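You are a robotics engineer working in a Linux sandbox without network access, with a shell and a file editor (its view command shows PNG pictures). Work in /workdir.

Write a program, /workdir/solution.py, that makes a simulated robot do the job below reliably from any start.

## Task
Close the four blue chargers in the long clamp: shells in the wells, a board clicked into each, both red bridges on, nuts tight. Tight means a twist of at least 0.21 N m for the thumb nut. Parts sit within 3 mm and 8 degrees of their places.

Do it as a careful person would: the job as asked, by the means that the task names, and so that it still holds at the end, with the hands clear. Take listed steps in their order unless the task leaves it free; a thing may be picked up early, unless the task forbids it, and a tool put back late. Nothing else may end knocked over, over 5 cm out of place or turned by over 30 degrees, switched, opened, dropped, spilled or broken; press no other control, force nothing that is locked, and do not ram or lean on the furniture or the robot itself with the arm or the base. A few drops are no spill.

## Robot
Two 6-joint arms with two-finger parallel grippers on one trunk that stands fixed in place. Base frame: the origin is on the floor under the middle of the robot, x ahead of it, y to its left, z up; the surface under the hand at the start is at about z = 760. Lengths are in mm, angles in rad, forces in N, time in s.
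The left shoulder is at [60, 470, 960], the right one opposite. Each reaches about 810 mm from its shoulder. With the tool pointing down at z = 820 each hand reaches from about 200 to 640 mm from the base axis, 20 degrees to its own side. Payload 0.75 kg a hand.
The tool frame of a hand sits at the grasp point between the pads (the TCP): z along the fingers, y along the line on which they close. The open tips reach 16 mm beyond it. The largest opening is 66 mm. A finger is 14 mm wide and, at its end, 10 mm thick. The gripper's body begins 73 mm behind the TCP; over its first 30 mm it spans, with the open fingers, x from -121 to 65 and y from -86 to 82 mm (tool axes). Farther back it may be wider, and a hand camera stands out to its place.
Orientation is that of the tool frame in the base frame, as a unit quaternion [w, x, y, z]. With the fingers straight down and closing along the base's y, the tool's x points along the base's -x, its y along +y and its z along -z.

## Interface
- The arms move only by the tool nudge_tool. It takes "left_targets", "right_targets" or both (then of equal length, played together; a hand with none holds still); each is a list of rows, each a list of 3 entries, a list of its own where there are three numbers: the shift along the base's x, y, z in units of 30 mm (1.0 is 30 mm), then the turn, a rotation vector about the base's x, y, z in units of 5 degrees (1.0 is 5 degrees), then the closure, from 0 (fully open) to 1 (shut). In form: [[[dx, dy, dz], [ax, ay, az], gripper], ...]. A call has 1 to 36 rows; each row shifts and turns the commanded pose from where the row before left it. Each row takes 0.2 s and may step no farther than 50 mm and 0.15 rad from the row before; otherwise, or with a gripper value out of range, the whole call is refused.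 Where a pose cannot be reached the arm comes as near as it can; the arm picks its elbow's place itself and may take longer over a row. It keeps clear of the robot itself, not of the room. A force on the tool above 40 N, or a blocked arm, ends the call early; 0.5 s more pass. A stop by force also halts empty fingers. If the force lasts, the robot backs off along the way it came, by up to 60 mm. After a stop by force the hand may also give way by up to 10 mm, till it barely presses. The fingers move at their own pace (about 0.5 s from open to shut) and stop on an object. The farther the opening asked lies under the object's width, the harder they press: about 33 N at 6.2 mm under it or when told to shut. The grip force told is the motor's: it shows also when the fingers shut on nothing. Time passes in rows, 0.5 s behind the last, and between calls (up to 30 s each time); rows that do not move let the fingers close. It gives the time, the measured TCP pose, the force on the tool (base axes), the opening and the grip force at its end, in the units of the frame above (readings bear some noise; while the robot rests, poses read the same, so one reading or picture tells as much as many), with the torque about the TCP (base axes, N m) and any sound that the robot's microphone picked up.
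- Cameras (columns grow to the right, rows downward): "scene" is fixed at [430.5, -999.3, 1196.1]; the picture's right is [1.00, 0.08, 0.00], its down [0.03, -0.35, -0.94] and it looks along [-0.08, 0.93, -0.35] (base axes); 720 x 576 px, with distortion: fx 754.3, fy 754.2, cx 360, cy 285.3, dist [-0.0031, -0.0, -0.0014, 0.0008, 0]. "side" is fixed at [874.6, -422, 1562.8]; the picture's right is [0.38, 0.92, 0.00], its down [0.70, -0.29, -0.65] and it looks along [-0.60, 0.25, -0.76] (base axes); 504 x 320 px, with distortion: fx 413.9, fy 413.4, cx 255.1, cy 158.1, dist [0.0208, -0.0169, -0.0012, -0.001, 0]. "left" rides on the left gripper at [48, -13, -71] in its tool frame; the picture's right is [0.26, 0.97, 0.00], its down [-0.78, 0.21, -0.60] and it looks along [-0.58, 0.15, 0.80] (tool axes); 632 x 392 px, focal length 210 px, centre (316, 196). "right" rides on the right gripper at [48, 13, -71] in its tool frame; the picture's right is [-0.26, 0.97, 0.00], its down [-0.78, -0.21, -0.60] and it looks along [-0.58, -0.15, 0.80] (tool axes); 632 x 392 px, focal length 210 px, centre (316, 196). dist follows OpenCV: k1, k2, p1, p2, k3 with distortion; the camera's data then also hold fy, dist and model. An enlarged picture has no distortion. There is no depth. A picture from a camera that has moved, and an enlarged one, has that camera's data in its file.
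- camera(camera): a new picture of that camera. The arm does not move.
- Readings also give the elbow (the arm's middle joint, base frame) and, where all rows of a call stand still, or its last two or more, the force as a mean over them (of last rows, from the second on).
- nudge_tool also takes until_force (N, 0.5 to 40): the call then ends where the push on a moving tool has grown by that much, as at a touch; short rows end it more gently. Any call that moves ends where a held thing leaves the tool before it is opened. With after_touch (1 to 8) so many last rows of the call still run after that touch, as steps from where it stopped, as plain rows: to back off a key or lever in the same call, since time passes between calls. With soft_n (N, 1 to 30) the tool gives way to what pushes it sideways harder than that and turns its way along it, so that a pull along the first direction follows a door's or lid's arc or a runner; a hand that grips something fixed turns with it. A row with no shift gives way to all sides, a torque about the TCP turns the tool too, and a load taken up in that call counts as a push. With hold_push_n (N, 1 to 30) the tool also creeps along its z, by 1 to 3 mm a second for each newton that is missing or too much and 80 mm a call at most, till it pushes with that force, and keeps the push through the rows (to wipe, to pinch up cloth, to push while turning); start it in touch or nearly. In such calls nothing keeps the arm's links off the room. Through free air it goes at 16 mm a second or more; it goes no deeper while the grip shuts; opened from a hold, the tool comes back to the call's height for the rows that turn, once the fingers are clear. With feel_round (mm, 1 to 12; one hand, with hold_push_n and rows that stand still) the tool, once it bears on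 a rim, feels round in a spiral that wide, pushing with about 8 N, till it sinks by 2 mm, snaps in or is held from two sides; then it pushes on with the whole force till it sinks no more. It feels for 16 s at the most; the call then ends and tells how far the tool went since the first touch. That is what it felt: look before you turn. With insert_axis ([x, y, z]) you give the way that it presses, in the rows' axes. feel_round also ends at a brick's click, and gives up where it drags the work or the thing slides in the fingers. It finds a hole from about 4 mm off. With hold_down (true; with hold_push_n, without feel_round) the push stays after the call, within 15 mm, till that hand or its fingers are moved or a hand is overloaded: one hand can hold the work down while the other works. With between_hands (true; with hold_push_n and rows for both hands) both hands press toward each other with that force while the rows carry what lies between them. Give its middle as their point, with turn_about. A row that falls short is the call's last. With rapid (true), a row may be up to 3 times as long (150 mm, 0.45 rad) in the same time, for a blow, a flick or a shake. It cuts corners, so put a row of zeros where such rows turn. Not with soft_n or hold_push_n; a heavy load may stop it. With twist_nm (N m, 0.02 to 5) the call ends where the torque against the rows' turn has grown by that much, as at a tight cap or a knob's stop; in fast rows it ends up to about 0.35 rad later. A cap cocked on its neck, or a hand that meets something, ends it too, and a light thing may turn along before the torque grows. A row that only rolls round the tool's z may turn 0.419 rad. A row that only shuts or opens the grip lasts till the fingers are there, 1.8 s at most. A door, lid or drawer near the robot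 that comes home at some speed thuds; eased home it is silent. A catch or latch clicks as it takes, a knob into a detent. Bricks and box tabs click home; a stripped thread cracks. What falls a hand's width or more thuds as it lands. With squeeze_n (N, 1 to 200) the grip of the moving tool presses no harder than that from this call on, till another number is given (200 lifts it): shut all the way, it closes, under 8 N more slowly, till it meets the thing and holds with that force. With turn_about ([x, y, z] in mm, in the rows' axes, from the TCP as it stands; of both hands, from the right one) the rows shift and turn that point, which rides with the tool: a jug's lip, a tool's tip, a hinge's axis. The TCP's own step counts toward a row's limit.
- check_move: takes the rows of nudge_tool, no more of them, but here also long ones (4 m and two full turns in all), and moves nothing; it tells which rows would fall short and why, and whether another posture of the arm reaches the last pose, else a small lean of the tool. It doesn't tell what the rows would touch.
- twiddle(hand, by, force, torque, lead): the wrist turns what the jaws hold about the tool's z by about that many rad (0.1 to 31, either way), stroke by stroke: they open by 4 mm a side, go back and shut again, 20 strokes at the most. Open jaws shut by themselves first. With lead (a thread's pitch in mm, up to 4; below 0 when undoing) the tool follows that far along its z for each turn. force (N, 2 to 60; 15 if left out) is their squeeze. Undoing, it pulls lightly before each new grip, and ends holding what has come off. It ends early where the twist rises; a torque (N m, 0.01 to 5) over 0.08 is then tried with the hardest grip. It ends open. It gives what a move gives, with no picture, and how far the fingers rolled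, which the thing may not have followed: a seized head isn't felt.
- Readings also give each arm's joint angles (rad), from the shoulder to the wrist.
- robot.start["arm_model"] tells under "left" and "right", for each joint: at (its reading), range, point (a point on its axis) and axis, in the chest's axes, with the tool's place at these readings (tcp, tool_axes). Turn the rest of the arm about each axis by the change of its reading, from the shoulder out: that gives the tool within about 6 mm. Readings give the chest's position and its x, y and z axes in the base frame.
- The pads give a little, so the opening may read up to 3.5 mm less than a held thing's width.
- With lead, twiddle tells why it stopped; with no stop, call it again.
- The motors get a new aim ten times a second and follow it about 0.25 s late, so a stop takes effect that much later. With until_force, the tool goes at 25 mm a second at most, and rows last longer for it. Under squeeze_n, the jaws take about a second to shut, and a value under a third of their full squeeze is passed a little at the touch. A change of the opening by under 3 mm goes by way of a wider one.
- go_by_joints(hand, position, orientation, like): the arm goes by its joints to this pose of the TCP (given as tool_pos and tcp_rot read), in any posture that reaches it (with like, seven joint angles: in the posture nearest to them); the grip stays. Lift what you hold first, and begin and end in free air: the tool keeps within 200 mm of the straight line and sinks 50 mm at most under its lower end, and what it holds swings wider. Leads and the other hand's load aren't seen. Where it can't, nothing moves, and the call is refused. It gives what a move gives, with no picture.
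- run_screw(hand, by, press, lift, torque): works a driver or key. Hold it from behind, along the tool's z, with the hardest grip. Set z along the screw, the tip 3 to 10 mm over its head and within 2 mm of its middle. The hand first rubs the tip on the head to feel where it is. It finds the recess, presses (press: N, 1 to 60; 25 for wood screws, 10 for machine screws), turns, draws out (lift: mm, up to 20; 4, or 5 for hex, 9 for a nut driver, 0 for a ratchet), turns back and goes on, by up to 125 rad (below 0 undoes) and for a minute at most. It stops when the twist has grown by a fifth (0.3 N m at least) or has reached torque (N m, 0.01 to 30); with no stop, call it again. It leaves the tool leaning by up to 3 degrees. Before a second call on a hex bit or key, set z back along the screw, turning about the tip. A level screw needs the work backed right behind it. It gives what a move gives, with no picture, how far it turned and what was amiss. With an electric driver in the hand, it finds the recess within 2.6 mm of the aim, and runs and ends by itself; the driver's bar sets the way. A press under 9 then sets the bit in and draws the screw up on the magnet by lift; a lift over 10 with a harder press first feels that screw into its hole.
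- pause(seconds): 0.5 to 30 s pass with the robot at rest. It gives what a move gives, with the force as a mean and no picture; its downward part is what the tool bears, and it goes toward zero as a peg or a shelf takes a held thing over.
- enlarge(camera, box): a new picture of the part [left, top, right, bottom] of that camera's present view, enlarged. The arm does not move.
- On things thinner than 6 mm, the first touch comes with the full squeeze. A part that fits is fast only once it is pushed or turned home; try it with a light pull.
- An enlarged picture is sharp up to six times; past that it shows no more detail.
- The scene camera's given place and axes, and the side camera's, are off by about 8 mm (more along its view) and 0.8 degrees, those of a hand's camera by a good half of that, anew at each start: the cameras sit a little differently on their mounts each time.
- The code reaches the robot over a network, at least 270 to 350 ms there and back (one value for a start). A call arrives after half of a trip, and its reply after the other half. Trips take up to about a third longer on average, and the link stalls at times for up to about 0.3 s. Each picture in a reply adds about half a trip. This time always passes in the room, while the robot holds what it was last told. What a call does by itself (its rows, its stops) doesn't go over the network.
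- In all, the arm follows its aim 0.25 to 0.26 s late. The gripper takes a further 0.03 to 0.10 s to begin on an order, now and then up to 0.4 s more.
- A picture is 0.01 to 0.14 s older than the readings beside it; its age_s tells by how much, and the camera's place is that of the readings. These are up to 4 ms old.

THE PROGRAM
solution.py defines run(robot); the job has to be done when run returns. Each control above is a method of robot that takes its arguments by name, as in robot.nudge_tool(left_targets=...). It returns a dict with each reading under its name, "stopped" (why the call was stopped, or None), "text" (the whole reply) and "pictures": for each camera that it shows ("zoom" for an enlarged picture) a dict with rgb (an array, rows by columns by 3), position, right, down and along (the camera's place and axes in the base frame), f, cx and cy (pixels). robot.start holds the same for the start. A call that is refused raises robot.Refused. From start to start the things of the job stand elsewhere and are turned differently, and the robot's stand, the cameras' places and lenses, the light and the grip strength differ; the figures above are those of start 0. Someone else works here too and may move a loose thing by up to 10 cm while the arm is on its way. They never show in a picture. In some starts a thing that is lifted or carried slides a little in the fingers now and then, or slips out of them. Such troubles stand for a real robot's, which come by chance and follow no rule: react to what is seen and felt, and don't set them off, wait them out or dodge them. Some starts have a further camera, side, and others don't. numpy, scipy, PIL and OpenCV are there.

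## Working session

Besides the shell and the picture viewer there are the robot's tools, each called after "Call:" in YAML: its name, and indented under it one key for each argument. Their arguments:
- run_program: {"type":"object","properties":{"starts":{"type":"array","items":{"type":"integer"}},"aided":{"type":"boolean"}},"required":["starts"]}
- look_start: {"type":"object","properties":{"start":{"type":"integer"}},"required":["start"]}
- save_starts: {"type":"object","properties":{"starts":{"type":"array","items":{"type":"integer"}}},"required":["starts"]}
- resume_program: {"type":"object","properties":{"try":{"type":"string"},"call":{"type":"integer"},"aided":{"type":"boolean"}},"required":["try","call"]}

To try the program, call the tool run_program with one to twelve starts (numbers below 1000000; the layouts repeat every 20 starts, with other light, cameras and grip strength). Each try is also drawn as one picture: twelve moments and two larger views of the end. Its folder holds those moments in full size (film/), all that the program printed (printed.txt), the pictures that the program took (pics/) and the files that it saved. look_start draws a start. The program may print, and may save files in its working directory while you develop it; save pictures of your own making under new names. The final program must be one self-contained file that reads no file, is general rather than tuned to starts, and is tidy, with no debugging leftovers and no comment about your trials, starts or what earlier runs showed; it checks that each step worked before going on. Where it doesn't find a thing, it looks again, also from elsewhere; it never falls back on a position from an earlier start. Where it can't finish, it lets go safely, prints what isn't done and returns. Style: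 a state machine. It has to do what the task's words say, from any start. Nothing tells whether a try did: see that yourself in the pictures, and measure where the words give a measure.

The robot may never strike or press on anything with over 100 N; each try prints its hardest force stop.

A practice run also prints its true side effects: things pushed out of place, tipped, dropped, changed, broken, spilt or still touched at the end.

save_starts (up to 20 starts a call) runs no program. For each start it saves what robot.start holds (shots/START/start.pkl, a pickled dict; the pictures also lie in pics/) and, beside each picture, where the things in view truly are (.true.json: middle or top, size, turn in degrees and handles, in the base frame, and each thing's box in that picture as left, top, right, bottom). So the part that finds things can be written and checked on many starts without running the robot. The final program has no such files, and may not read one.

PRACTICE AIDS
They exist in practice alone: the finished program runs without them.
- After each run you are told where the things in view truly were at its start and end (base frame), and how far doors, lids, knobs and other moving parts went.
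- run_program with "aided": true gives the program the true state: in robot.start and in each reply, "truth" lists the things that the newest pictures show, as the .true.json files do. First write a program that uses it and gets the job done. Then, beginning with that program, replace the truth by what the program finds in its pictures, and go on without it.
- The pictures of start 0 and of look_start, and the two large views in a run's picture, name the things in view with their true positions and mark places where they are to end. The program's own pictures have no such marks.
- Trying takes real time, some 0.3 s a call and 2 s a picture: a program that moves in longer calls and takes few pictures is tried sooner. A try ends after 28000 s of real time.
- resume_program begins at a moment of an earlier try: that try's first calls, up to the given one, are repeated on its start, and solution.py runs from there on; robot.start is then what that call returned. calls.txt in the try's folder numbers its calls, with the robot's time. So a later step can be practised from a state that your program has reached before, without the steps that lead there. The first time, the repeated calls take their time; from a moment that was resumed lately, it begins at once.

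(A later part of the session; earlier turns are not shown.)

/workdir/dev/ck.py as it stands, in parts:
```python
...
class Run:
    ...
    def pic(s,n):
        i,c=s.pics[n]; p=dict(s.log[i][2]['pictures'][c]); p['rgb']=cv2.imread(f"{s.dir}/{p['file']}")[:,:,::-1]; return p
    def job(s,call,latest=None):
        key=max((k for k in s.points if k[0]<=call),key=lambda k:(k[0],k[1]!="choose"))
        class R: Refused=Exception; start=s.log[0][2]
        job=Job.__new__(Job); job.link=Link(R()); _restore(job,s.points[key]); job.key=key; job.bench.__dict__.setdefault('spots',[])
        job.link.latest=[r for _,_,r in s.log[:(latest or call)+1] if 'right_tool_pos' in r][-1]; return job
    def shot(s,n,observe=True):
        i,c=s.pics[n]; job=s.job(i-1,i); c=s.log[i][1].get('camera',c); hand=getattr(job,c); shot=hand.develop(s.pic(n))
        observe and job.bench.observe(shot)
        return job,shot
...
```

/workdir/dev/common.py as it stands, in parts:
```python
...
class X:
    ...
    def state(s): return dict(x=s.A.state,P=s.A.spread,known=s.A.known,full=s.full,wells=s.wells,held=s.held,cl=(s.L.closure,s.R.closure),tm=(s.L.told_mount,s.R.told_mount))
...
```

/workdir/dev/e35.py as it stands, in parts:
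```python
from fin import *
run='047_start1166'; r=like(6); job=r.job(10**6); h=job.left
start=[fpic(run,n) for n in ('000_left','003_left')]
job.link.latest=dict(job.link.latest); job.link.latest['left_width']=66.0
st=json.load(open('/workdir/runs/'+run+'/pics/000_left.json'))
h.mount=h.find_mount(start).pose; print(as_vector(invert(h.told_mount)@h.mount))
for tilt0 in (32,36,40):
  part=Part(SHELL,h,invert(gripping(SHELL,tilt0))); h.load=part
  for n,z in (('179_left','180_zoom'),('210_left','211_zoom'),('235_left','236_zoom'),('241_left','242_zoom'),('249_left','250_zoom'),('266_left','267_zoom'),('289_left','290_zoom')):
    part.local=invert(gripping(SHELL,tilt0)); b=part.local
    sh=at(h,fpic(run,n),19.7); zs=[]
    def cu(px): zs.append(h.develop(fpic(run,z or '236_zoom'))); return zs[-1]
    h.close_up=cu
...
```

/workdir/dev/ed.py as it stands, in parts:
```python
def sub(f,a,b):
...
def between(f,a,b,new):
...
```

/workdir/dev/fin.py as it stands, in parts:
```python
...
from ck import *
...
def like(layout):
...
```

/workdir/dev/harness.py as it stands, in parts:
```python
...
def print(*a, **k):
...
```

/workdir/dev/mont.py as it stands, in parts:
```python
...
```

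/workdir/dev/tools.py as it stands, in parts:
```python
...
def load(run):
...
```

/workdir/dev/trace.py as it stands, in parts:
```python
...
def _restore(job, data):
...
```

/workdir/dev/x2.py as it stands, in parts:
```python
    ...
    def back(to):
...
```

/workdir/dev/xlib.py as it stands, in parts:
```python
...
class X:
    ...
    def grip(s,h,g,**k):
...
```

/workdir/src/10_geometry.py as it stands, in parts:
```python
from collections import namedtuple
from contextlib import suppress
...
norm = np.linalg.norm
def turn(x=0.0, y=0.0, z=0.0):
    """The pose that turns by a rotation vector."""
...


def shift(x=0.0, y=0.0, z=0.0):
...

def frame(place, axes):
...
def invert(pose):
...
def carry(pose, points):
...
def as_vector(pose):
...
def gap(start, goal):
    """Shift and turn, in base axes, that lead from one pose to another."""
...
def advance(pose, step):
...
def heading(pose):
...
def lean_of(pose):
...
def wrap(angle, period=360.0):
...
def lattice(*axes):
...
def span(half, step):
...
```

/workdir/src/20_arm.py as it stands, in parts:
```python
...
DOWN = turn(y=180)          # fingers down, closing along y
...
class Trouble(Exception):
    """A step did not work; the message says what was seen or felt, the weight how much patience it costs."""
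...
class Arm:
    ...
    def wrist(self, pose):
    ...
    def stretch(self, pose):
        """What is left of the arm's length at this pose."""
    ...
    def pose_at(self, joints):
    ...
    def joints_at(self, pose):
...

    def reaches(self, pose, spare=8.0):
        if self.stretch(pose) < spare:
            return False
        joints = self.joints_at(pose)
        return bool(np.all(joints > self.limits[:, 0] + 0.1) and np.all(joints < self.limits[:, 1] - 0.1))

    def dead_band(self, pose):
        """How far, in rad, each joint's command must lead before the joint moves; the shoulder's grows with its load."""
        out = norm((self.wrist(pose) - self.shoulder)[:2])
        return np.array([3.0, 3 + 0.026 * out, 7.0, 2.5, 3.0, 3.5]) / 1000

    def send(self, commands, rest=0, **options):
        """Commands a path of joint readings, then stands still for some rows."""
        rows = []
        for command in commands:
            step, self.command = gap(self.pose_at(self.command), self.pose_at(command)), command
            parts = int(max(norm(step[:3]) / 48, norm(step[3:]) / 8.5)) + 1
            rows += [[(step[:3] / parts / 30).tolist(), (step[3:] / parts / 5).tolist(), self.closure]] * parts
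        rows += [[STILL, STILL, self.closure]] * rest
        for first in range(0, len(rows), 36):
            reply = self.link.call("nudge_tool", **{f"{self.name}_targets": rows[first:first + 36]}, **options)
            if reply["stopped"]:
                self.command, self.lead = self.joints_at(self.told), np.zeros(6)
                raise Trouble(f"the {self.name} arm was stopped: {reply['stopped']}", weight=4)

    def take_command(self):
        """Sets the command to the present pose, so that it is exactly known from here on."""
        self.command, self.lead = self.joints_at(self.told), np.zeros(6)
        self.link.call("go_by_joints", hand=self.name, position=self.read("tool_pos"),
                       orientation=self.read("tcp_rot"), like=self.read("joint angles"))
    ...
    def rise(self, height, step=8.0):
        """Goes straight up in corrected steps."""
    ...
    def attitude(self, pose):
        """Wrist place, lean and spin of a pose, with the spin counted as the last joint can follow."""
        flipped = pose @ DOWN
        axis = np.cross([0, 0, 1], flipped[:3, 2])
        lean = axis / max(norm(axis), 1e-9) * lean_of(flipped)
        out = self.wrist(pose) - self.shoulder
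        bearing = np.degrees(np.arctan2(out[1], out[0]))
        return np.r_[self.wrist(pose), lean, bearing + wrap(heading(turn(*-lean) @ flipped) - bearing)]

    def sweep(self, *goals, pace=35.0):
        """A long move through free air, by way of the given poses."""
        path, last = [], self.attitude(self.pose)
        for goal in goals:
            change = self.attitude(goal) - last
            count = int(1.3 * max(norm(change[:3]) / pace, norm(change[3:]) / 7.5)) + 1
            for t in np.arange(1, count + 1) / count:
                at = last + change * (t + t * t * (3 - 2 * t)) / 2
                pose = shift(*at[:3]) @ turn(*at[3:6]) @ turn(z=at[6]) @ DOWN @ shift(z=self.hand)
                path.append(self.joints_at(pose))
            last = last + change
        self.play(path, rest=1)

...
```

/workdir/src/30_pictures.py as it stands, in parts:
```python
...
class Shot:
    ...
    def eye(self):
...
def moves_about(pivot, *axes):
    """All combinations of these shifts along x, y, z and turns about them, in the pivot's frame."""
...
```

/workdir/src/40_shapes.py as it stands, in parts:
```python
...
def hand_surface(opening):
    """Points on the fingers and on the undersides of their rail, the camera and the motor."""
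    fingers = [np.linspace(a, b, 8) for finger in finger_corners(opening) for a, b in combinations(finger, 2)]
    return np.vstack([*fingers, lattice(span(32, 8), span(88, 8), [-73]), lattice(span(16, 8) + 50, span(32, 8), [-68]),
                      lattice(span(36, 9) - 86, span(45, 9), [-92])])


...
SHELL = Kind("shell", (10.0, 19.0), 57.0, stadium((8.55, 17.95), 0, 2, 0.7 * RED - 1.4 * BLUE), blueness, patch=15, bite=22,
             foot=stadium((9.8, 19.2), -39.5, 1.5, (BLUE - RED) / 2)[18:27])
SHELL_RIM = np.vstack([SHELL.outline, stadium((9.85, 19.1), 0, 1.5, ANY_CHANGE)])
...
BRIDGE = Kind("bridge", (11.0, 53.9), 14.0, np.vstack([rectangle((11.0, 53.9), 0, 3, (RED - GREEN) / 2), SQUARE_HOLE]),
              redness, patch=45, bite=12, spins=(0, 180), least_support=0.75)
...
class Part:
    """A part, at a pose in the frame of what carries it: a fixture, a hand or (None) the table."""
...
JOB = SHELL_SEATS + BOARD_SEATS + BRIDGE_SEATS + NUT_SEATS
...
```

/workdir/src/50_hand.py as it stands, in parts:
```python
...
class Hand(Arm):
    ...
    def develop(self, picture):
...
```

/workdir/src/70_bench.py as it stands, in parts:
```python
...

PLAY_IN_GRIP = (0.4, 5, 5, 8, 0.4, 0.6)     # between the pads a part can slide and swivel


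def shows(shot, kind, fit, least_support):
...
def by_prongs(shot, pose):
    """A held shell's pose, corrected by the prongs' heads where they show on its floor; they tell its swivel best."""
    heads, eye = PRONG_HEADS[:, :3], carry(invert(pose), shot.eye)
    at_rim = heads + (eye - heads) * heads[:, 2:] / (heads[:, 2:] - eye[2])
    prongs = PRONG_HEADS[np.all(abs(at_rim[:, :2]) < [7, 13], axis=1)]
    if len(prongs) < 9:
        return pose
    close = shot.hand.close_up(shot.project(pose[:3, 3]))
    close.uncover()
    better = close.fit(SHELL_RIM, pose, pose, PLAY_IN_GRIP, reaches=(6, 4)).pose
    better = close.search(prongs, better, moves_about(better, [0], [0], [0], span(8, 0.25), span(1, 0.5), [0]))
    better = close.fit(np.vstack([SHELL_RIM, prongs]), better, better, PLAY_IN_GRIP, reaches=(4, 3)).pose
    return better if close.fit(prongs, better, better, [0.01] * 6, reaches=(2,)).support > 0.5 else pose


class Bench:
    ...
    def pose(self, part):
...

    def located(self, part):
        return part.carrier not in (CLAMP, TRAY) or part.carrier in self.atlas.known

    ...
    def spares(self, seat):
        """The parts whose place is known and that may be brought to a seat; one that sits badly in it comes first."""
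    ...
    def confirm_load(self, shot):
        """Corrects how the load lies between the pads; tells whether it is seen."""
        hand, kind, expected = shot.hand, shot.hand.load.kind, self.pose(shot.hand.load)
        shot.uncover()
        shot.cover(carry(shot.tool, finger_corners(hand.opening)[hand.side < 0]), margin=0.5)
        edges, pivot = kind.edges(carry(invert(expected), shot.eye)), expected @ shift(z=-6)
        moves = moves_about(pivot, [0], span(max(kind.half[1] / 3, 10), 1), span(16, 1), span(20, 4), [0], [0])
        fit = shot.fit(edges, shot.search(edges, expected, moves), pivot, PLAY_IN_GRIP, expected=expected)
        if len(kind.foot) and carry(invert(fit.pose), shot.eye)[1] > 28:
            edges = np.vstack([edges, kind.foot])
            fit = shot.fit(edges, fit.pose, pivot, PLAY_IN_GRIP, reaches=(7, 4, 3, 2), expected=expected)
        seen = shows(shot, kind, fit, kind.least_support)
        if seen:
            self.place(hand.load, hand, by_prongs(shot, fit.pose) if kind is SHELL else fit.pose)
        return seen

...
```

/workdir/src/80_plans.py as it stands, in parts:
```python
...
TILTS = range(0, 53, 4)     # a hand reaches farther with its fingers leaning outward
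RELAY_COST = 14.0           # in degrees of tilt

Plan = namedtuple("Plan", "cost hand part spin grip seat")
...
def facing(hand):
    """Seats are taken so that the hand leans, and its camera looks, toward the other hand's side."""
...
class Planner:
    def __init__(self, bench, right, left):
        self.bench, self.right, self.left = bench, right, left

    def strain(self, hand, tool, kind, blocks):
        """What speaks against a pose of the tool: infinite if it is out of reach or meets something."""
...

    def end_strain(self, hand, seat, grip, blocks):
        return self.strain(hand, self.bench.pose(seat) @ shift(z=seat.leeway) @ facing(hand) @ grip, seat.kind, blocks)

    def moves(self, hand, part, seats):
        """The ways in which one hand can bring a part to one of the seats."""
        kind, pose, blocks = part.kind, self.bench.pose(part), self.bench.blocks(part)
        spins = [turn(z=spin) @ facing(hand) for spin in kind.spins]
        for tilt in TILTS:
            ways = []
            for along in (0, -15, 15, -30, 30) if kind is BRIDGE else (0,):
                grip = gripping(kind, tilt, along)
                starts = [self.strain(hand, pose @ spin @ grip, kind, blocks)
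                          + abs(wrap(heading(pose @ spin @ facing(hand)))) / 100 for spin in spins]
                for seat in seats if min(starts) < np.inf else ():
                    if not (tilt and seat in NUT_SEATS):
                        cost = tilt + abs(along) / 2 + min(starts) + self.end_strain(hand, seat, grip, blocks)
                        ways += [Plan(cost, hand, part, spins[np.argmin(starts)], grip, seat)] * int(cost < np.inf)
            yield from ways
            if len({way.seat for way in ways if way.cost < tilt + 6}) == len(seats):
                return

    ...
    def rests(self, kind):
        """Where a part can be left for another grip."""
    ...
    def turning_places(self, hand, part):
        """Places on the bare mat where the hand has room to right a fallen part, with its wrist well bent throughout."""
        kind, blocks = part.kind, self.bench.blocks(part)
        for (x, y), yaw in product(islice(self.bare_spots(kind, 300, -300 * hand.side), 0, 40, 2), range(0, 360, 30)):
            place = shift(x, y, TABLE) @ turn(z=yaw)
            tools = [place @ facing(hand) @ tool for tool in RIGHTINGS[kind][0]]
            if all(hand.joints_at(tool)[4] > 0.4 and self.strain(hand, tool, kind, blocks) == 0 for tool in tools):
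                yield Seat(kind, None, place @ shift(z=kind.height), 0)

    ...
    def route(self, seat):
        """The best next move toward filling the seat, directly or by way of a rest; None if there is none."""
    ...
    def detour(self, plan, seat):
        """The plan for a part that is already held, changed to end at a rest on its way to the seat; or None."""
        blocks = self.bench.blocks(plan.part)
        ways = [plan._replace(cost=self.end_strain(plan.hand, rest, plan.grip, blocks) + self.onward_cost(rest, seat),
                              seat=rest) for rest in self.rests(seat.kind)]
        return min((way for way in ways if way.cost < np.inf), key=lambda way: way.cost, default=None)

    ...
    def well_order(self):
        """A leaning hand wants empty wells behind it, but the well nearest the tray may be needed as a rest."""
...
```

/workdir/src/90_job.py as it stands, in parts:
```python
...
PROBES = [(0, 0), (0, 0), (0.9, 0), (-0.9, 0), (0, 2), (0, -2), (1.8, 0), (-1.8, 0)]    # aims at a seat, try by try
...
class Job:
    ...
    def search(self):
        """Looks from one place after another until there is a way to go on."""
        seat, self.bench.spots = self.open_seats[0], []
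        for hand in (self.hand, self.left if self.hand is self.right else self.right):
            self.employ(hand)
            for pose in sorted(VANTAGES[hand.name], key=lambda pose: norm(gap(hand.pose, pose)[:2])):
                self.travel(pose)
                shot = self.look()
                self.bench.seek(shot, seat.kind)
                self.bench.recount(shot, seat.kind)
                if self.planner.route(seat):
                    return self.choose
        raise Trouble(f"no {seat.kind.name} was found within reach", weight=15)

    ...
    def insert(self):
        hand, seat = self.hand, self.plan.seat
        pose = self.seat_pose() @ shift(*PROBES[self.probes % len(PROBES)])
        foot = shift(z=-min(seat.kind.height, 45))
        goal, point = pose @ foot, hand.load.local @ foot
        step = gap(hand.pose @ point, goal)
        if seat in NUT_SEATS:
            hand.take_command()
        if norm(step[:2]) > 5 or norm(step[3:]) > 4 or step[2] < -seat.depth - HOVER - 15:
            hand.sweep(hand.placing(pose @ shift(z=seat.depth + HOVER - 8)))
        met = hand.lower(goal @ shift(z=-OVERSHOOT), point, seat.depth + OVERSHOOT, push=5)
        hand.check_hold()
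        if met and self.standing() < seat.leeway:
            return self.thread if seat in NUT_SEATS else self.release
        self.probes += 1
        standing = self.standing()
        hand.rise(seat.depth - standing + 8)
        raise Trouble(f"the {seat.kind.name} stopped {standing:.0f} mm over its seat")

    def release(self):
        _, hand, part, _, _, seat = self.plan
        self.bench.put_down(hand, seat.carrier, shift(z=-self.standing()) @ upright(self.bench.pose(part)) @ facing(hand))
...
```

View /workdir/tmp/m.png

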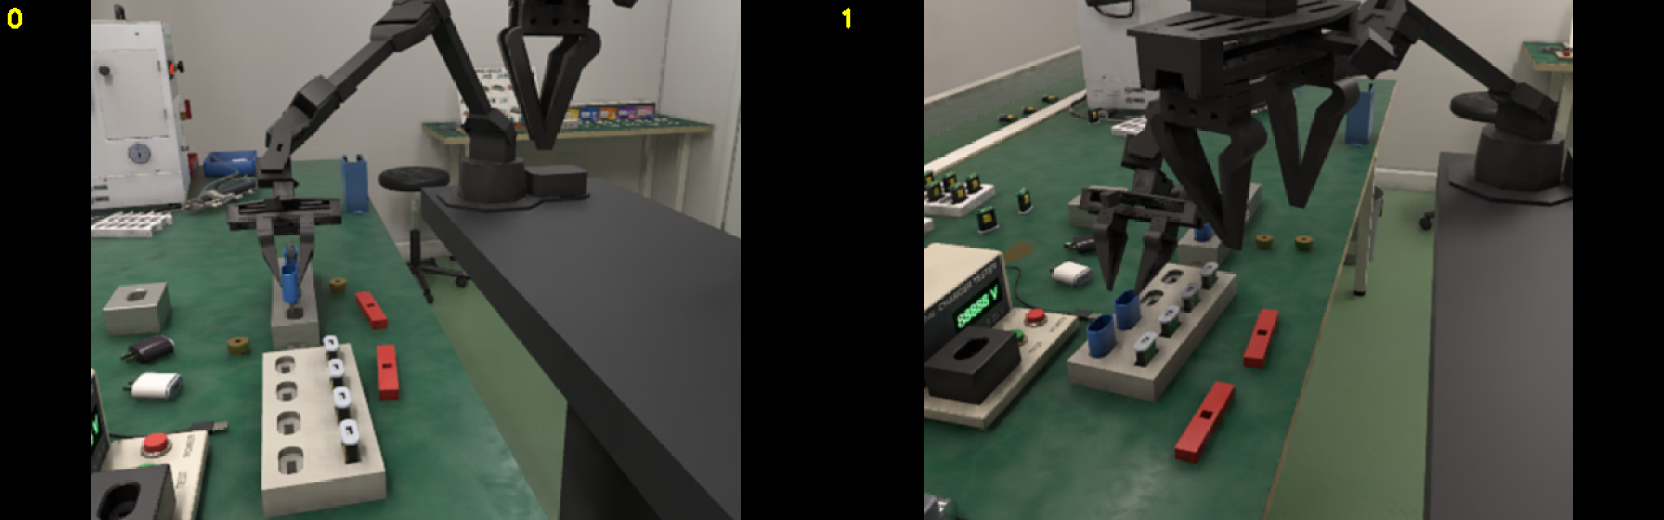

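```bash
cd /workdir/dev; cat > e37.py <<'E'
from fin import *
worst=[];qs=[]
for d in sorted(os.listdir('/workdir/runs')):
    if d[:3] in('046','039') and os.path.exists(f'/workdir/runs/{d}/points.pkl'):
        r=Run(d); cmd={}
        for i,(n,k,rep) in enumerate(r.log):
            for side in('left','right'):
                if side+'_tool_pos' not in rep: continue
                w,x,y,z=rep[side+'_tcp_rot']; T=frame(rep[side+'_tool_pos'],Rotation.from_quat([x,y,z,w]).as_matrix())
                if n=='start': cmd[side]=T
                if n=='go_by_joints' and k['hand']==side:
                    w,x,y,z=k['orientation']; cmd[side]=frame(k['position'],Rotation.from_quat([x,y,z,w]).as_matrix())
                if n=='nudge_tool' and side+'_targets' in k:
                    for s,a,_ in k[side+'_targets']: cmd[side]=advance(cmd[side],np.r_[np.multiply(s,30),np.multiply(a,5)])
                    if rep['stopped']: cmd[side]=T
                    g=gap(T,cmd[side]); worst.append((norm(g[:3]),norm(g[3:]),d,i,side)); qs.append((*rep[side+'_joint angles'],))
a=np.array([w[:2] for w in worst]); print(len(a),np.percentile(a,[50,99,99.9,100],axis=0))
print(*sorted(worst,reverse=True)[:6],sep='\n'); print(*sorted(worst,key=lambda w:-w[1])[:6],sep='\n')
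q=np.array(qs); print(q.min(0),q.max(0)); print(np.percentile(q,[0.1,99.9],axis=0))
E
time python3 e37.py; cd ..; for d in 031_start169 033_start169 039_start1009; do grep -A9 "== 3 shell left" runs/$d/trace.txt | cut -c1-250; done; cat dev/ed.py dev/e28.py
```

```text
26031 [[ 5.69  0.92]
 [39.02  3.77]
 [43.83  4.09]
 [46.99  4.89]]
(np.float64(46.98669722058336), np.float64(4.018130569206399), '046_start1142', 71, 'right')
(np.float64(46.64390825568612), np.float64(3.8849498045476514), '046_start1142', 730, 'right')
(np.float64(46.38644732843688), np.float64(3.968318617042922), '046_start1149', 202, 'right')
(np.float64(46.176256563429206), np.float64(3.9050073072143974), '046_start1142', 70, 'right')
(np.float64(46.01739774503437), np.float64(4.160359399503951), '039_start1002', 67, 'right')
(np.float64(45.94069693969463), np.float64(4.208443690980015), '046_start1149', 23, 'right')
(np.float64(8.755206918417842), np.float64(4.889326558459497), '046_start1149', 839, 'left')
(np.float64(8.55384116171073), np.float64(4.716265139990501), '046_start1149', 838, 'left')
(np.float64(42.44784525843241), np.float64(4.418461139678753), '046_start1149', 669, 'right')
(np.float64(45.67504660843646), np.float64(4.359223180090993), '039_start1006', 579, 'right')
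(np.float64(43.8551523768774), np.float64(4.274211084630294), '039_start1007', 161, 'right')
(np.float64(36.09045689185247), np.float64(4.235343299241166), '039_start1002', 366, 'left')
[-0.2  -0.39  0.    0.5  -0.52  0.36 -2.95] [1.23 1.15 0.   2.54 1.33 1.99 3.  ]
[[-0.13 -0.38  0.    0.59 -0.45  0.46 -2.88]
 [ 1.22  1.13  0.    2.51  1.15  1.96  2.88]]
[226] == 3 shell left cost 41 tilt 36 along -1 from (474 244 822) to clamp (0 101 26)
[229]    confirm p33 shell True s1.00/46 moved (-0.2 -0.2 -0.5 -0.0 -0.1 -0.1) at (26.8 89.8 32.5) 
[236]    lower n7 met=False [-1.2 -1.7 z29.3 F3] [-0.6 -1.0 z20.3 F2] [-1.2 0.5 z14.6 F3] [-1.5 1.2 z8.9 F3] [0.7 -0.1 z7.4 F2] [0.6 -0.1 z4.7 F2] [-1.2 0.7 z-0.3 F3]
[242]    load p34 True s0.89/46 slid (-0.1 0.3 0.8 -0.8 -0.0 -0.1) w20.1 
[243]    zoom p35 eye (-9.4 -4.1 77.2) rim (-0.3 0.2 1.6 -1.4 0.0 -0.4) prongs (-0.2 0.0 1.6 0.6 0.5 -0.1) 40 0.97
[257]    lower n14 met=True [0.5 0.6 z21.0 F2] [0.7 0.4 z19.2 F2] [0.0 -1.1 z14.4 F1] [-0.1 -1.2 z12.5 F2] [1.1 -1.6 z10.9 F5] [1.1 -1.8 z10.9 F5] [1.0 -2.7 z10.8 F11]
[263]    confirm p36 shell True s0.97/46 moved (-0.4 0.1 -2.1 0.0 -0.4 0.2) at (0.4 99.0 23.9) 
[263] == 4 board right cost 24 tilt 24 along -2 from (423 63 811) to clamp (0 101 29)
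[266]    confirm p37 board True s0.95/64 moved (-0.0 -0.0 -0.3 0.0 0.1 -0.2) at (-27.0 -90.0 21.5) 
[275]    lower n8 met=False [1.6 -1.3 z15.8 F1] [1.8 -1.0 z11.4 F2] [1.3 -0.6 z7.4 F2] [0.6 0.4 z4.6 F1] [1.3 1.1 z3.8 F2] [-0.4 0.4 z2.8 F2] [-2.1 -1.1 z-2.6 F0]
[231] == 3 shell left cost 40 tilt 36 along -1 from (473 244 822) to clamp (0 101 26)
[234]    confirm p28 shell True s0.94/46 moved (0.0 -0.1 -0.4 0.0 -0.0 0.2) at (27.0 89.9 32.6) 
[242]    lower n8 met=False [-0.4 -0.8 z20.9 F2] [-0.5 -0.3 z15.0 F2] [-0.6 -0.2 z10.6 F2] [-0.4 0.4 z7.3 F2] [-0.3 0.3 z4.7 F2] [-0.3 0.4 z2.1 F3] [-0.9 0.4 z-1.9 F2]
[249]    zoom (-0.1 -0.0 1.0 0.7 0.3 -0.0)
[249]    load p30 True s0.89/46 slid (0.4 -0.0 2.2 0.0 0.4 -0.1) w19.8 
[267]    lower n18 met=True [0.5 -1.1 z21.4 F2] [0.5 -0.4 z17.6 F3] [0.5 -0.9 z15.6 F1] [0.3 -0.3 z12.0 F2] [0.5 -0.6 z11.2 F4] [0.6 -1.2 z11.1 F6] [0.7 -1.2 z11.1 F10]
[268] Trouble: the left arm was stopped: stopped in row 1 (left hand): the force on the tool passed its limit at 40 N (the readings are from after the stop); the commanded pose is now the measured one.
[272] == 3 shell right cost 6 tilt 0 along 0 from (455 -82 822) to clamp (0 101 26)
[275]    confirm p31 shell True s1.00/46 moved (0.4 -0.1 0.1 0.1 0.0 0.0) at (0.9 100.0 26.1) 
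[282]    lower n7 met=False [-2.3 -3.6 z21.9 F3] [-1.5 -2.6 z15.6 F3] [-0.5 -1.5 z11.4 F3] [0.7 -0.0 z9.3 F2] [0.9 0.4 z6.1 F3] [-0.9 -0.4 z0.9 F2] [-1.1 -0.5 z0.5 F1]
def sub(f,a,b):
    p='/workdir/src/'+f; s=open(p).read(); assert s.count(a)==1,(f,a,s.count(a)); open(p,'w').write(s.replace(a,b))
def between(f,a,b,new):
    p='/workdir/src/'+f; s=open(p).read(); assert s.count(a)==1,(a,s.count(a)); i=s.index(a); j=s.index(b,i); open(p,'w').write(s[:i]+new+s[j:])
G,A,P,S,H,V,B,L,J='10_geometry.py 20_arm.py 30_pictures.py 40_shapes.py 50_hand.py 60_survey.py 70_bench.py 80_plans.py 90_job.py'.split()
from ck import *
for nm,n in (('046_start1146',9),('039_start1006',9)):
    r=Run(nm)
    for k in sorted(k for k in r.points if k[1]=='choose'):
        job=r.job(k[0]); sys.modules['ck']._restore(job,r.points[k]); job.link.latest=r.job(k[0]).link.latest
        if len(job.open_seats)<=n: break
    b,pl=job.bench,job.planner; seat=job.open_seats[0]
    print(nm,k,seat.local[:3,3],b.atlas.pose(CLAMP)[:3,3],b.atlas.pose(TRAY)[:3,3],heading(b.atlas.pose(TRAY)),'offsets',np.degrees(job.right.offsets),np.degrees(job.left.offsets))
    for part in b.spares(seat):
        pose=b.pose(part); blocks=b.blocks(part); print(' part',pose[:3,3])
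        for hand in (job.right,job.left):
            for tilt in range(0,61,4):
                tool=pose@facing(hand)@gripping(SHELL,tilt); lifted=shift(z=35)@tool
                room=clearance(carry(tool,hand_surface(SHELL.opening)),blocks)
                s=f'  {hand.name} {tilt} stretch {hand.stretch(tool):.0f} {hand.stretch(lifted):.0f} reaches {hand.reaches(tool)} room {room:.1f} j {hand.joints_at(tool)} | ends'
                for rest in [seat]+pl.rests(SHELL): s+=f' {pl.end_strain(hand,rest,gripping(SHELL,tilt),blocks):.0f}'
                print(s)
        print([(x.carrier.name,x.local[1,3],pl.onward_cost(x,seat)) for x in pl.rests(SHELL)])
print(job.right.limits)
real	0m20.894s
user	0m20.807s
sys	0m0.204s
```

```bash
cd /workdir/dev; cat > /tmp/e.py <<'E'
from ed import *
sub(G,"from collections import namedtuple","from collections import Counter, namedtuple")
between(A,"    def reaches(self, pose, spare=8.0):","    def dead_band",'''    def reaches(self, pose, spare=8.0):
        """Whether the arm takes this pose with its joints off their stops and its wrist bent the usual way."""
        if self.stretch(pose) < spare:
            return False
        joints = self.joints_at(pose)
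        room = np.minimum(joints - self.limits[:, 0], self.limits[:, 1] - joints)
        return bool(np.all(room > [0.1, 0.1, 0.1, 1.5, 0.1, 0.2]) and joints[4] > 0.4)

''')
sub(A,'''                raise Trouble(f"the {self.name} arm was stopped: {reply['stopped']}", weight=4)
''','''                raise Trouble(f"the {self.name} arm was stopped: {reply['stopped']}", weight=4)
        lag = gap(self.told, self.pose_at(self.command))
        if norm(lag[:3]) > 80 or norm(lag[3:]) > 12:
            self.take_command()
            raise Trouble(f"the {self.name} arm did not follow its command", weight=4)
''')
between(A,'''        """Wrist place, lean and spin of a pose''',"    def sweep",'''        """Wrist place, lean and spin of a pose, with the spin counted as the last joint follows it."""
        flipped, joints = pose @ DOWN, np.degrees(self.joints_at(pose))
        axis = np.cross([0, 0, 1], flipped[:3, 2])
        lean = axis / max(norm(axis), 1e-9) * lean_of(flipped)
        rough = self.side * (joints[0] - joints[5])
        return np.r_[self.wrist(pose), lean, rough + wrap(heading(turn(*-lean) @ flipped) - rough)]

''')
sub(S,'''    """Points on the fingers and on the undersides of their rail, the camera and the motor."""''','''    """Points on the fingers, on the undersides of their rail, the camera and the motor, and on the motor's back."""''')
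sub(S,'''lattice(span(36, 9) - 86, span(45, 9), [-92])])''','''lattice(span(36, 9) - 86, span(45, 9), [-92]), lattice([-123], span(45, 9), span(18, 6) - 116)])''')
sub(B,'''PLAY_IN_GRIP = (0.4, 5, 5, 8, 0.4, 0.6)     # between the pads a part can slide and swivel
''','''PLAY_IN_GRIP = (0.4, 5, 5, 8, 0.4, 0.6)     # between the pads a part can slide and swivel
RIM_PLAY = (0.4, 5, 5, 1.5, 0.4, 0.6)       # a shell's rim, seen end on, tells too little to trust it with the swivel
''')
sub(B,"close.fit(SHELL_RIM, pose, pose, PLAY_IN_GRIP, reaches=(6, 4))","close.fit(SHELL_RIM, pose, pose, RIM_PLAY, reaches=(6, 4))")
sub(B,"span(8, 0.25), span(1, 0.5)","span(11, 0.25), span(1, 0.5)")
sub(B,"reaches=(2,)).support > 0.5 else pose","reaches=(2,)).support > 0.6 else pose")
between(B,"        edges, pivot = kind.edges(carry(invert(expected), shot.eye)), expected @ shift(z=-6)","            edges = np.vstack([edges, kind.foot])",'''        eye, pivot = carry(invert(expected), shot.eye), expected @ shift(z=-6)
        edges, aslant = kind.edges(eye), eye[1] > 28
        play, swivel = (PLAY_IN_GRIP, 20) if aslant or kind is not SHELL else (RIM_PLAY, 0)
        moves = moves_about(pivot, [0], span(max(kind.half[1] / 3, 10), 1), span(16, 1), span(swivel, 4), [0], [0])
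        fit = shot.fit(edges, shot.search(edges, expected, moves), pivot, play, expected=expected)
        if aslant and len(kind.foot):
''')
sub(L,'''RELAY_COST = 14.0           # in degrees of tilt
''','''RELAY_COST, SETBACK_COST = 14.0, 30.0       # in degrees of tilt
''')
sub(L,'''        self.bench, self.right, self.left = bench, right, left
''','''        self.bench, self.right, self.left = bench, right, left
        self.setbacks = Counter()       # how often a hand has failed to reach a seat with a grip
''')
between(L,"    def end_strain","    def moves",'''    def end_strain(self, hand, seat, grip, blocks):
        tool = self.bench.pose(seat) @ shift(z=seat.leeway) @ facing(hand) @ grip
        return self.strain(hand, tool, seat.kind, blocks) + SETBACK_COST * self.setbacks[hand, seat, grip.tobytes()]

    def discourage(self, plan):
        self.setbacks[plan.hand, plan.seat, plan.grip.tobytes()] += 1

''')
sub(L,"has room to right a fallen part, with its wrist well bent throughout.","has room to right a fallen part.")
sub(L,"if all(hand.joints_at(tool)[4] > 0.4 and self.strain(hand, tool, kind, blocks) == 0 for tool in tools):","if all(self.strain(hand, tool, kind, blocks) == 0 for tool in tools):")
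sub(L,"seat=rest) for rest in self.rests(seat.kind)]","seat=rest) for rest in self.rests(seat.kind) if rest is not seat]")
sub(J,'''        hand.rise(seat.depth - standing + 8)
''','''        hand.rise(seat.depth - standing + 8)
        if self.probes % len(PROBES) == 0:
            self.planner.discourage(self.plan)
            self.plan = self.plan._replace(seat=None)
''')
sub(J,'''        raise Trouble(f"no {seat.kind.name} was found within reach", weight=15)''','''        self.bench.forget_loose(seat.kind)
        raise Trouble(f"no {seat.kind.name} was found within reach", weight=15)''')
sub(B,'''    def located(self, part):''','''    def forget_loose(self, kind):
        self.parts = [part for part in self.parts if part.kind is not kind or part.carrier]

    def located(self, part):''')
E
PYTHONPATH=. python3 /tmp/e.py; sed -i "s|job.bench.__dict__.setdefault('spots',\[\])|job.bench.__dict__.setdefault('spots',[]); job.planner.__dict__.setdefault('setbacks',Counter())|" ck.py; python3 e35.py | grep load; cat > e38.py <<'E'
"""replays every look at a held shell; compares with the trace"""
from fin import *
import ck,re
ck.print=lambda *a,**k:None
D=[]
for d in sorted(os.listdir('/workdir/runs')):
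    if d[:3] in sys.argv[1:] and os.path.exists(f'/workdir/runs/{d}/points.pkl'):
        r=Run(d)
        for k in sorted(k for k in r.points if k[1]=='insert'):
            i=k[0]
            if r.log[i][0]!='enlarge' or r.log[i-1][0]!='camera': continue
            n=[n for n,(j,c) in r.pics.items() if j==i-1][0]
            kb=max(x for x in r.points if x[1]=='bring' and x[0]<i)
            job=r.job(i); _restore(job,r.points[k]); job.link.latest=r.job(i).link.latest
            h=job.hand; old=h.load.local.copy()
            j0=r.job(i); _restore(j0,r.points[kb]); h.load.local=j0.hand.load.local; b=h.load.local
            sh=h.develop(r.pic(n)); h.close_up=lambda px:h.develop(r.pic(n+1))
            ok=job.bench.confirm_load(sh); dv=as_vector(invert(old)@h.load.local); D.append(dv)
            if not ok or abs(dv[3])>1 or norm(dv[:3])>1: print(d,n,ok,'tilt',round(180-lean_of(job.plan.grip)),'old',as_vector(invert(b)@old).round(1),'new',as_vector(invert(b)@h.load.local).round(1))
print(len(D),np.std(D,axis=0))
E
time python3 e38.py 046 039
```

```text
   load p0 True s0.58/46 slid (0.4 1.1 -8.4 0.1 -0.0 0.0) w19.7 notray
   load p0 True s0.60/46 slid (0.2 -0.4 2.6 -4.5 0.4 0.0) w19.7 notray
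   load p0 True s0.59/46 slid (0.3 -0.5 2.5 -3.8 1.0 -0.7) w19.7 notray
   load p0 True s0.82/46 slid (0.2 -0.1 2.1 -3.9 1.0 -0.7) w19.7 notray
   load p0 False s0.44/46 slid (0.0 -0.0 0.0 0.0 0.0 -0.0) w19.7 notray
   load p0 True s0.60/46 slid (0.5 0.4 -2.9 -0.0 0.0 0.2) w19.7 notray
   load p0 True s0.84/46 slid (-0.0 -0.2 5.0 -6.2 -0.1 0.4) w19.7 notray
   load p0 True s0.57/46 slid (0.4 1.2 -7.3 -0.0 -0.0 0.0) w19.7 notray
   load p0 True s0.60/46 slid (0.2 -1.1 2.6 -0.5 0.4 -0.0) w19.7 notray
   load p0 True s0.75/46 slid (0.3 -1.2 2.5 0.2 1.1 -0.7) w19.7 notray
   load p0 True s0.82/46 slid (0.2 -0.7 2.0 0.1 1.1 -0.7) w19.7 notray
   load p0 False s0.44/46 slid (0.0 -0.0 0.0 0.0 0.0 0.0) w19.7 notray
   load p0 True s0.71/46 slid (-0.1 -1.1 4.5 -1.8 -0.6 0.3) w19.7 notray
   load p0 True s0.84/46 slid (-0.1 -1.1 5.0 -2.2 -0.1 0.3) w19.7 notray
   load p0 True s0.56/46 slid (0.4 1.3 -6.4 -0.2 -0.0 0.0) w19.7 notray
   load p0 True s0.73/46 slid (0.2 -1.8 2.5 3.5 0.4 -0.0) w19.7 notray
   load p0 True s0.73/46 slid (0.3 -1.9 2.4 4.2 1.1 -0.7) w19.7 notray
   load p0 True s0.85/46 slid (0.2 -1.4 1.9 4.1 1.1 -0.7) w19.7 notray
   load p0 False s0.45/46 slid (0.0 -0.0 0.0 0.0 -0.0 -0.0) w19.7 notray
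   load p0 True s0.71/46 slid (-0.1 -1.9 4.4 2.2 -0.6 0.3) w19.7 notray
   load p0 True s0.84/46 slid (-0.1 -1.9 4.9 1.8 -0.1 0.3) w19.7 notrayTraceback (most recent call last):
  File "/workdir/dev/e38.py", line 14, in <module>
    job=r.job(i); _restore(job,r.points[k]); job.link.latest=r.job(i).link.latest
                  ^^^^^^^^
NameError: name '_restore' is not defined

real	0m1.085s
user	0m1.157s
sys	0m0.112s
```

```bash
cd /workdir/dev; cat > /tmp/e.py <<'E'
from ed import *
sub(B,"""    better = close.fit(SHELL_RIM, pose, pose, RIM_PLAY, reaches=(6, 4)).pose
""","""    better = close.search(SHELL_RIM, pose, moves_about(pose, [0], span(3, 0.4), span(13, 1), [0], [0], [0]))
    better = close.fit(SHELL_RIM, better, better, RIM_PLAY, reaches=(6, 4)).pose
""")
E
PYTHONPATH=. python3 /tmp/e.py; python3 e35.py | cut -c1-70 | head -24; sed -i 's/_restore(/ck._restore(/g' e38.py; time python3 e38.py 046 039
```

```text
[ 5.65  2.82 -4.35 -0.09  0.22 -0.23]
   zoom (-0.2 -1.7 10.0 -3.8 0.4 0.3)
   load p0 True s0.58/46 slid (0.1 -0.6 1.5 -3.7 0.3 0.4) w19.7 notray
   zoom (0.3 1.0 -0.9 -4.3 0.4 0.0)
   load p0 True s0.60/46 slid (0.2 -0.4 2.6 -4.5 0.5 0.0) w19.7 notray
   zoom (0.3 1.0 -1.3 -3.7 1.0 -0.6)
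   load p0 True s0.59/46 slid (0.3 -0.5 2.6 -3.8 1.0 -0.7) w19.7 notra
   zoom (-0.1 0.6 1.3 -3.8 1.0 -0.6)
   load p0 True s0.82/46 slid (0.2 -0.1 2.1 -3.9 1.0 -0.7) w19.7 notra
   load p0 False s0.44/46 slid (0.0 -0.0 0.0 0.0 0.0 -0.0) w19.7 notra
   zoom (0.0 -1.4 4.6 -4.8 0.1 -0.4)
   load p0 True s0.60/46 slid (0.5 -1.0 1.7 -4.8 0.1 -0.2) w19.7 notra
   zoom (-0.4 0.5 2.8 -5.8 -0.1 -0.1)
   load p0 True s0.84/46 slid (-0.0 -0.2 5.0 -6.2 -0.1 0.4) w19.7 notr
   zoom (-0.2 -2.5 8.4 0.5 0.5 -0.1)
   load p0 True s0.57/46 slid (0.2 -1.3 1.1 0.4 0.5 -0.0) w19.7 notray
   zoom (0.3 0.8 -0.9 -0.6 0.4 0.1)
   load p0 True s0.60/46 slid (0.2 -1.1 2.6 -0.5 0.4 -0.0) w19.7 notra
   zoom (-0.1 -0.2 2.0 0.1 1.0 -0.6)
   load p0 True s0.75/46 slid (0.3 -1.2 2.5 0.2 1.1 -0.7) w19.7 notray
   zoom (-0.1 0.2 1.3 -0.1 1.0 -0.5)
   load p0 True s0.82/46 slid (0.2 -0.7 2.0 0.1 1.1 -0.7) w19.7 notray
   load p0 False s0.44/46 slid (0.0 -0.0 0.0 0.0 0.0 0.0) w19.7 notray
   zoom (-0.4 0.1 2.2 -1.6 -0.6 -0.1)
039_start1014 23 True tilt 12 old [ 0.8  0.3  0.6 -0.  -0.2  0.2] new [ 0.8 -0.6  1.1  1.5 -0.3 -0.4]
123 [0.01 0.1  0.07 0.15 0.04 0.08]
real	0m24.537s
user	0m30.433s
sys	0m1.574s
```

```bash
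cd /workdir/dev; cat > e39.py <<'E'
"""planner Monte Carlo"""
from fin import *
import ck,time
rng=np.random.default_rng(int(sys.argv[1])); N=int(sys.argv[2])
for lay in map(int,sys.argv[3:]):
    r=like(lay); k=min(k for k in r.points if k[1]=='choose')
    for t in range(N):
        t0=time.time(); job=r.job(k[0]); b,pl=job.bench,job.planner
        if t:
            b.atlas.state[27:30]+=rng.normal(size=3)*[7,7,2]; b.atlas.state[24:26]+=rng.normal(size=2)*4
        if lay==9:
            b.forget_loose(BRIDGE); b.parts+=[Part(BRIDGE,None,shift(x+rng.normal()*5,y+rng.normal()*5,774)@turn(z=a+90+rng.normal()*3)) for x,y,a in((445,350,-29),(337,266,-124))]
        seats=pl.well_order()+JOB[4:]; out=[]
        for seat in seats:
            s=''
            for _ in range(4):
                p=pl.route(seat)
                if not p: s+='FAIL'+seat.kind.name+str(len(b.spares(seat))); break
                s+=f'{p.hand.name[0]}{180-lean_of(p.grip):.0f}'+(f'({p.cost:.0f})' if p.cost>180-lean_of(p.grip)+25 and p.seat is seat else '')
                p.part.carrier,p.part.local=p.seat.carrier,p.seat.local
                if p.seat is seat: b.fitted.append(p.part); break
            out.append(s)
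        print(lay,t,'rot' if seats[0] is not JOB[0] else '   ',*out,f'{time.time()-t0:.0f}s',flush=True)
E
(time python3 e39.py 1 8 6 9 19 > /tmp/a.txt 2>&1 &  python3 e39.py 2 8 7 2 5 > /tmp/b.txt 2>&1; wait); cat /tmp/a.txt /tmp/b.txt
```

```text
6 0     r0 r16 r36 l44r36 r0 r4 r20 l20r20 r0 r32 r0 r0 12s
6 1     r4 r20 r40 l44r40 r0 r4 r20 l20r20 r0 r32 r0 r0 14s
6 2     r4 r20 r36 l48r36 r0 r4 r20 l20r20 r0 r32 r0 r0 12s
6 3     r0 r20 r36 l48r36 r0 r4 r20 l20r20 r0 r32 r0 r0 11s
6 4     r4 r20 r36 FAILshell1 r0 r4 r20 l20r20 r0 r32 r0 r0 11s
6 5     r4 r20 r36 l40r36 r0 r4 r20 l20r20 r0 r32 r0 r0 11s
6 6     r0 r12 r32 l40r32 r0 r0 r16 l16r16 r0 r32 r0 r0 13s
6 7     r4 r20 r40 FAILshell1 r0 r4 r20 r40 r0 r32 r0 r0 11s
9 0 rot l32r0 l36r0 l36r0 l36 r20 l0r20 l0r20 l0r20 l24r0 l20r0 r0 r0 21s
9 1 rot r32 l0r32 l0r32 l36 r20 l0r20 l0r20 l0r20 l24r0 l20r0 r0 r0 18s
9 2 rot l32r0 l32r0 l32r0 l32 r24 l0r24 l0r24 l0r24 l24r0 l16r0 r0 r0 20s
9 3 rot r32 l0r32 l0r32 l32 r20 l0r20 l0r20 l0r20 l24r0 l16r0 r0 r0 25s
9 4 rot r36 l32r0 l32r0 l32 r24 l0r24 l0r24 l0r24 l24r0 l20r0 r0 r0 24s
9 5 rot l32r0 l36r0 l36r0 l36 r20 l0r20 l0r20 l0r20 l24r0 l20r0 r0 r0 24s
9 6 rot r32 l0r32 l0r32 l36 r20 l0r20 l0r20 l0r20 l24r0 l20r0 r0 r0 24s
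9 7 rot r36 l0r36 l0r36 l32 r24 l0r24 l0r24 l0r24 l24r0 l20r0 r0 r0 25s
19 0 rot r16 l0r16 l0r16 l24 r4 l0r4 l0r4 l0r4 r0 l16r0 r0 r0 14s
19 1 rot r20 l0r20 l0r20 l28 r8 l0r8 l0r8 l0r8 r0 l16r0 r0 r0 17s
19 2 rot r24 l0r24 l0r24 l24 r12 l0r12 l0r12 l0r12 r0 l16r0 r0 r0 20s
19 3 rot r16 l0r16 l0r16 l28 r4 r20 l0r4 l0r4 r0 l16r0 r0 r0 15s
19 4 rot r16 l0r16 l0r16 l28 r4 l0r4 l0r4 l0r4 r0 l16r0 r0 r0 16s
19 5 rot r16 l0r16 l0r16 l28 r4 r20 l0r4 l0r4 r0 l16r0 r0 r0 12s
19 6 rot r20 l0r20 l0r20 l24 r8 l0r8 l0r8 l0r8 r0 l16r0 r0 r0 17s
19 7 rot r16 l4r16 l4r16 l28 r4 r20 l0r4 l0r4 r0 l16r0 r0 r0 16s
7 0 rot r28 l8r28 l8r28 l40 r16 l0r16 l0r16 l0r16 r0 r0 r0 r16r0 18s
7 1 rot l36r0 l36r0 l36r0 l36 r16 l0r16 l0r16 l0r16 r0 r0 r0 r16r0 17s
7 2 rot l40r0 l40r0 l40r0 l40 r20 l0r20 l0r20 l0r20 r0 r4 r0 r16r0 15s
7 3 rot l36r0 l36r0 l36r0 l36 r20 l0r20 l0r20 l0r20 r0 r4 r0 r16r0 15s
7 4     r28 l4r28 l4r28 l4r28 r20 l0r20 l0r20 l0r20 r0 r0 r0 r16r0 15s
7 5     r32(73) l8r32 l8r32 l8r32 r20 l0r20 l0r20 l0r20 r0 r4 r0 r16r0 14s
7 6 rot r32 l4r32 l4r32 l40 r20 l0r20 l0r20 l0r20 r0 r0 r0 r16r0 17s
7 7 rot l40r0 l40r0 l40r0 l40 r20 l0r20 l0r20 l0r20 r0 r4 r0 r16r0 13s
2 0 rot r16 r36 l16r16 l12r16 r8 l0r8 l0r8 l0r8 r0 l8r12 r0 r4r0 16s
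2 1     r20 l16r20 l16r20 l16r20 r8 l0r8 l0r8 l0r8 r0 l8r12 r0 r4r0 22s
2 2 rot r20 l12r20 l12r20 l8r20 r12 l0r12 l0r12 l0r12 r0 l4r16 r0 r4r0 26s
2 3     r20 l16r20 l16r20 l16r20 r8 l0r8 l0r8 l0r8 r0 l8r12 r0 r4r0 26s
2 4     r16 r36 l20r16 l20r16 r8 l0r8 l0r8 l0r8 r0 l12r12 r0 r4r0 25s
2 5     r24 l12r24 l12r24 l12r24 r12 l0r12 l0r12 l0r12 r0 l4r16 r0 r4r0 26s
2 6     r20 l16r20 l16r20 l16r20 r8 l0r8 l0r8 l0r8 r0 l8r12 r0 r4r0 21s
2 7 rot r12 r28 l16r12 l12r12 r4 r20 l0r4 l0r4 r0 l4r4 r0 r4r0 24s
5 0     r20 l0r20 l0r20 l0r20 r8 l0r8 l0r8 l0r8 r0 r16 r0 r0 14s
5 1     r24 l0r24 l0r24 l0r24 r12 l0r12 l0r12 l0r12 r0 r16 r0 r0 13s
5 2     r20 l0r20 l0r20 l0r20 r8 l0r8 l0r8 l0r8 r0 r16 r0 r0 12s
5 3     r20 l0r20 l0r20 l0r20 r8 l0r8 l0r8 l0r8 r0 r16 r0 r0 12s
5 4     r20 l0r20 l0r20 l0r20 r8 l0r8 l0r8 l0r8 r0 r16 r0 r0 11s
5 5     r24 l0r24 l0r24 l0r24 r8 l0r8 l0r8 l0r8 r0 r16 r0 r0 13s
5 6     r20 l0r20 l0r20 l0r20 r8 l0r8 l0r8 l0r8 r0 r16 r0 r0 12s
5 7     r20 l0r20 l0r20 l0r20 r8 l0r8 l0r8 l0r8 r0 r16 r0 r0 11s
real	6m44.696s
user	6m38.630s
sys	0m0.270s
```

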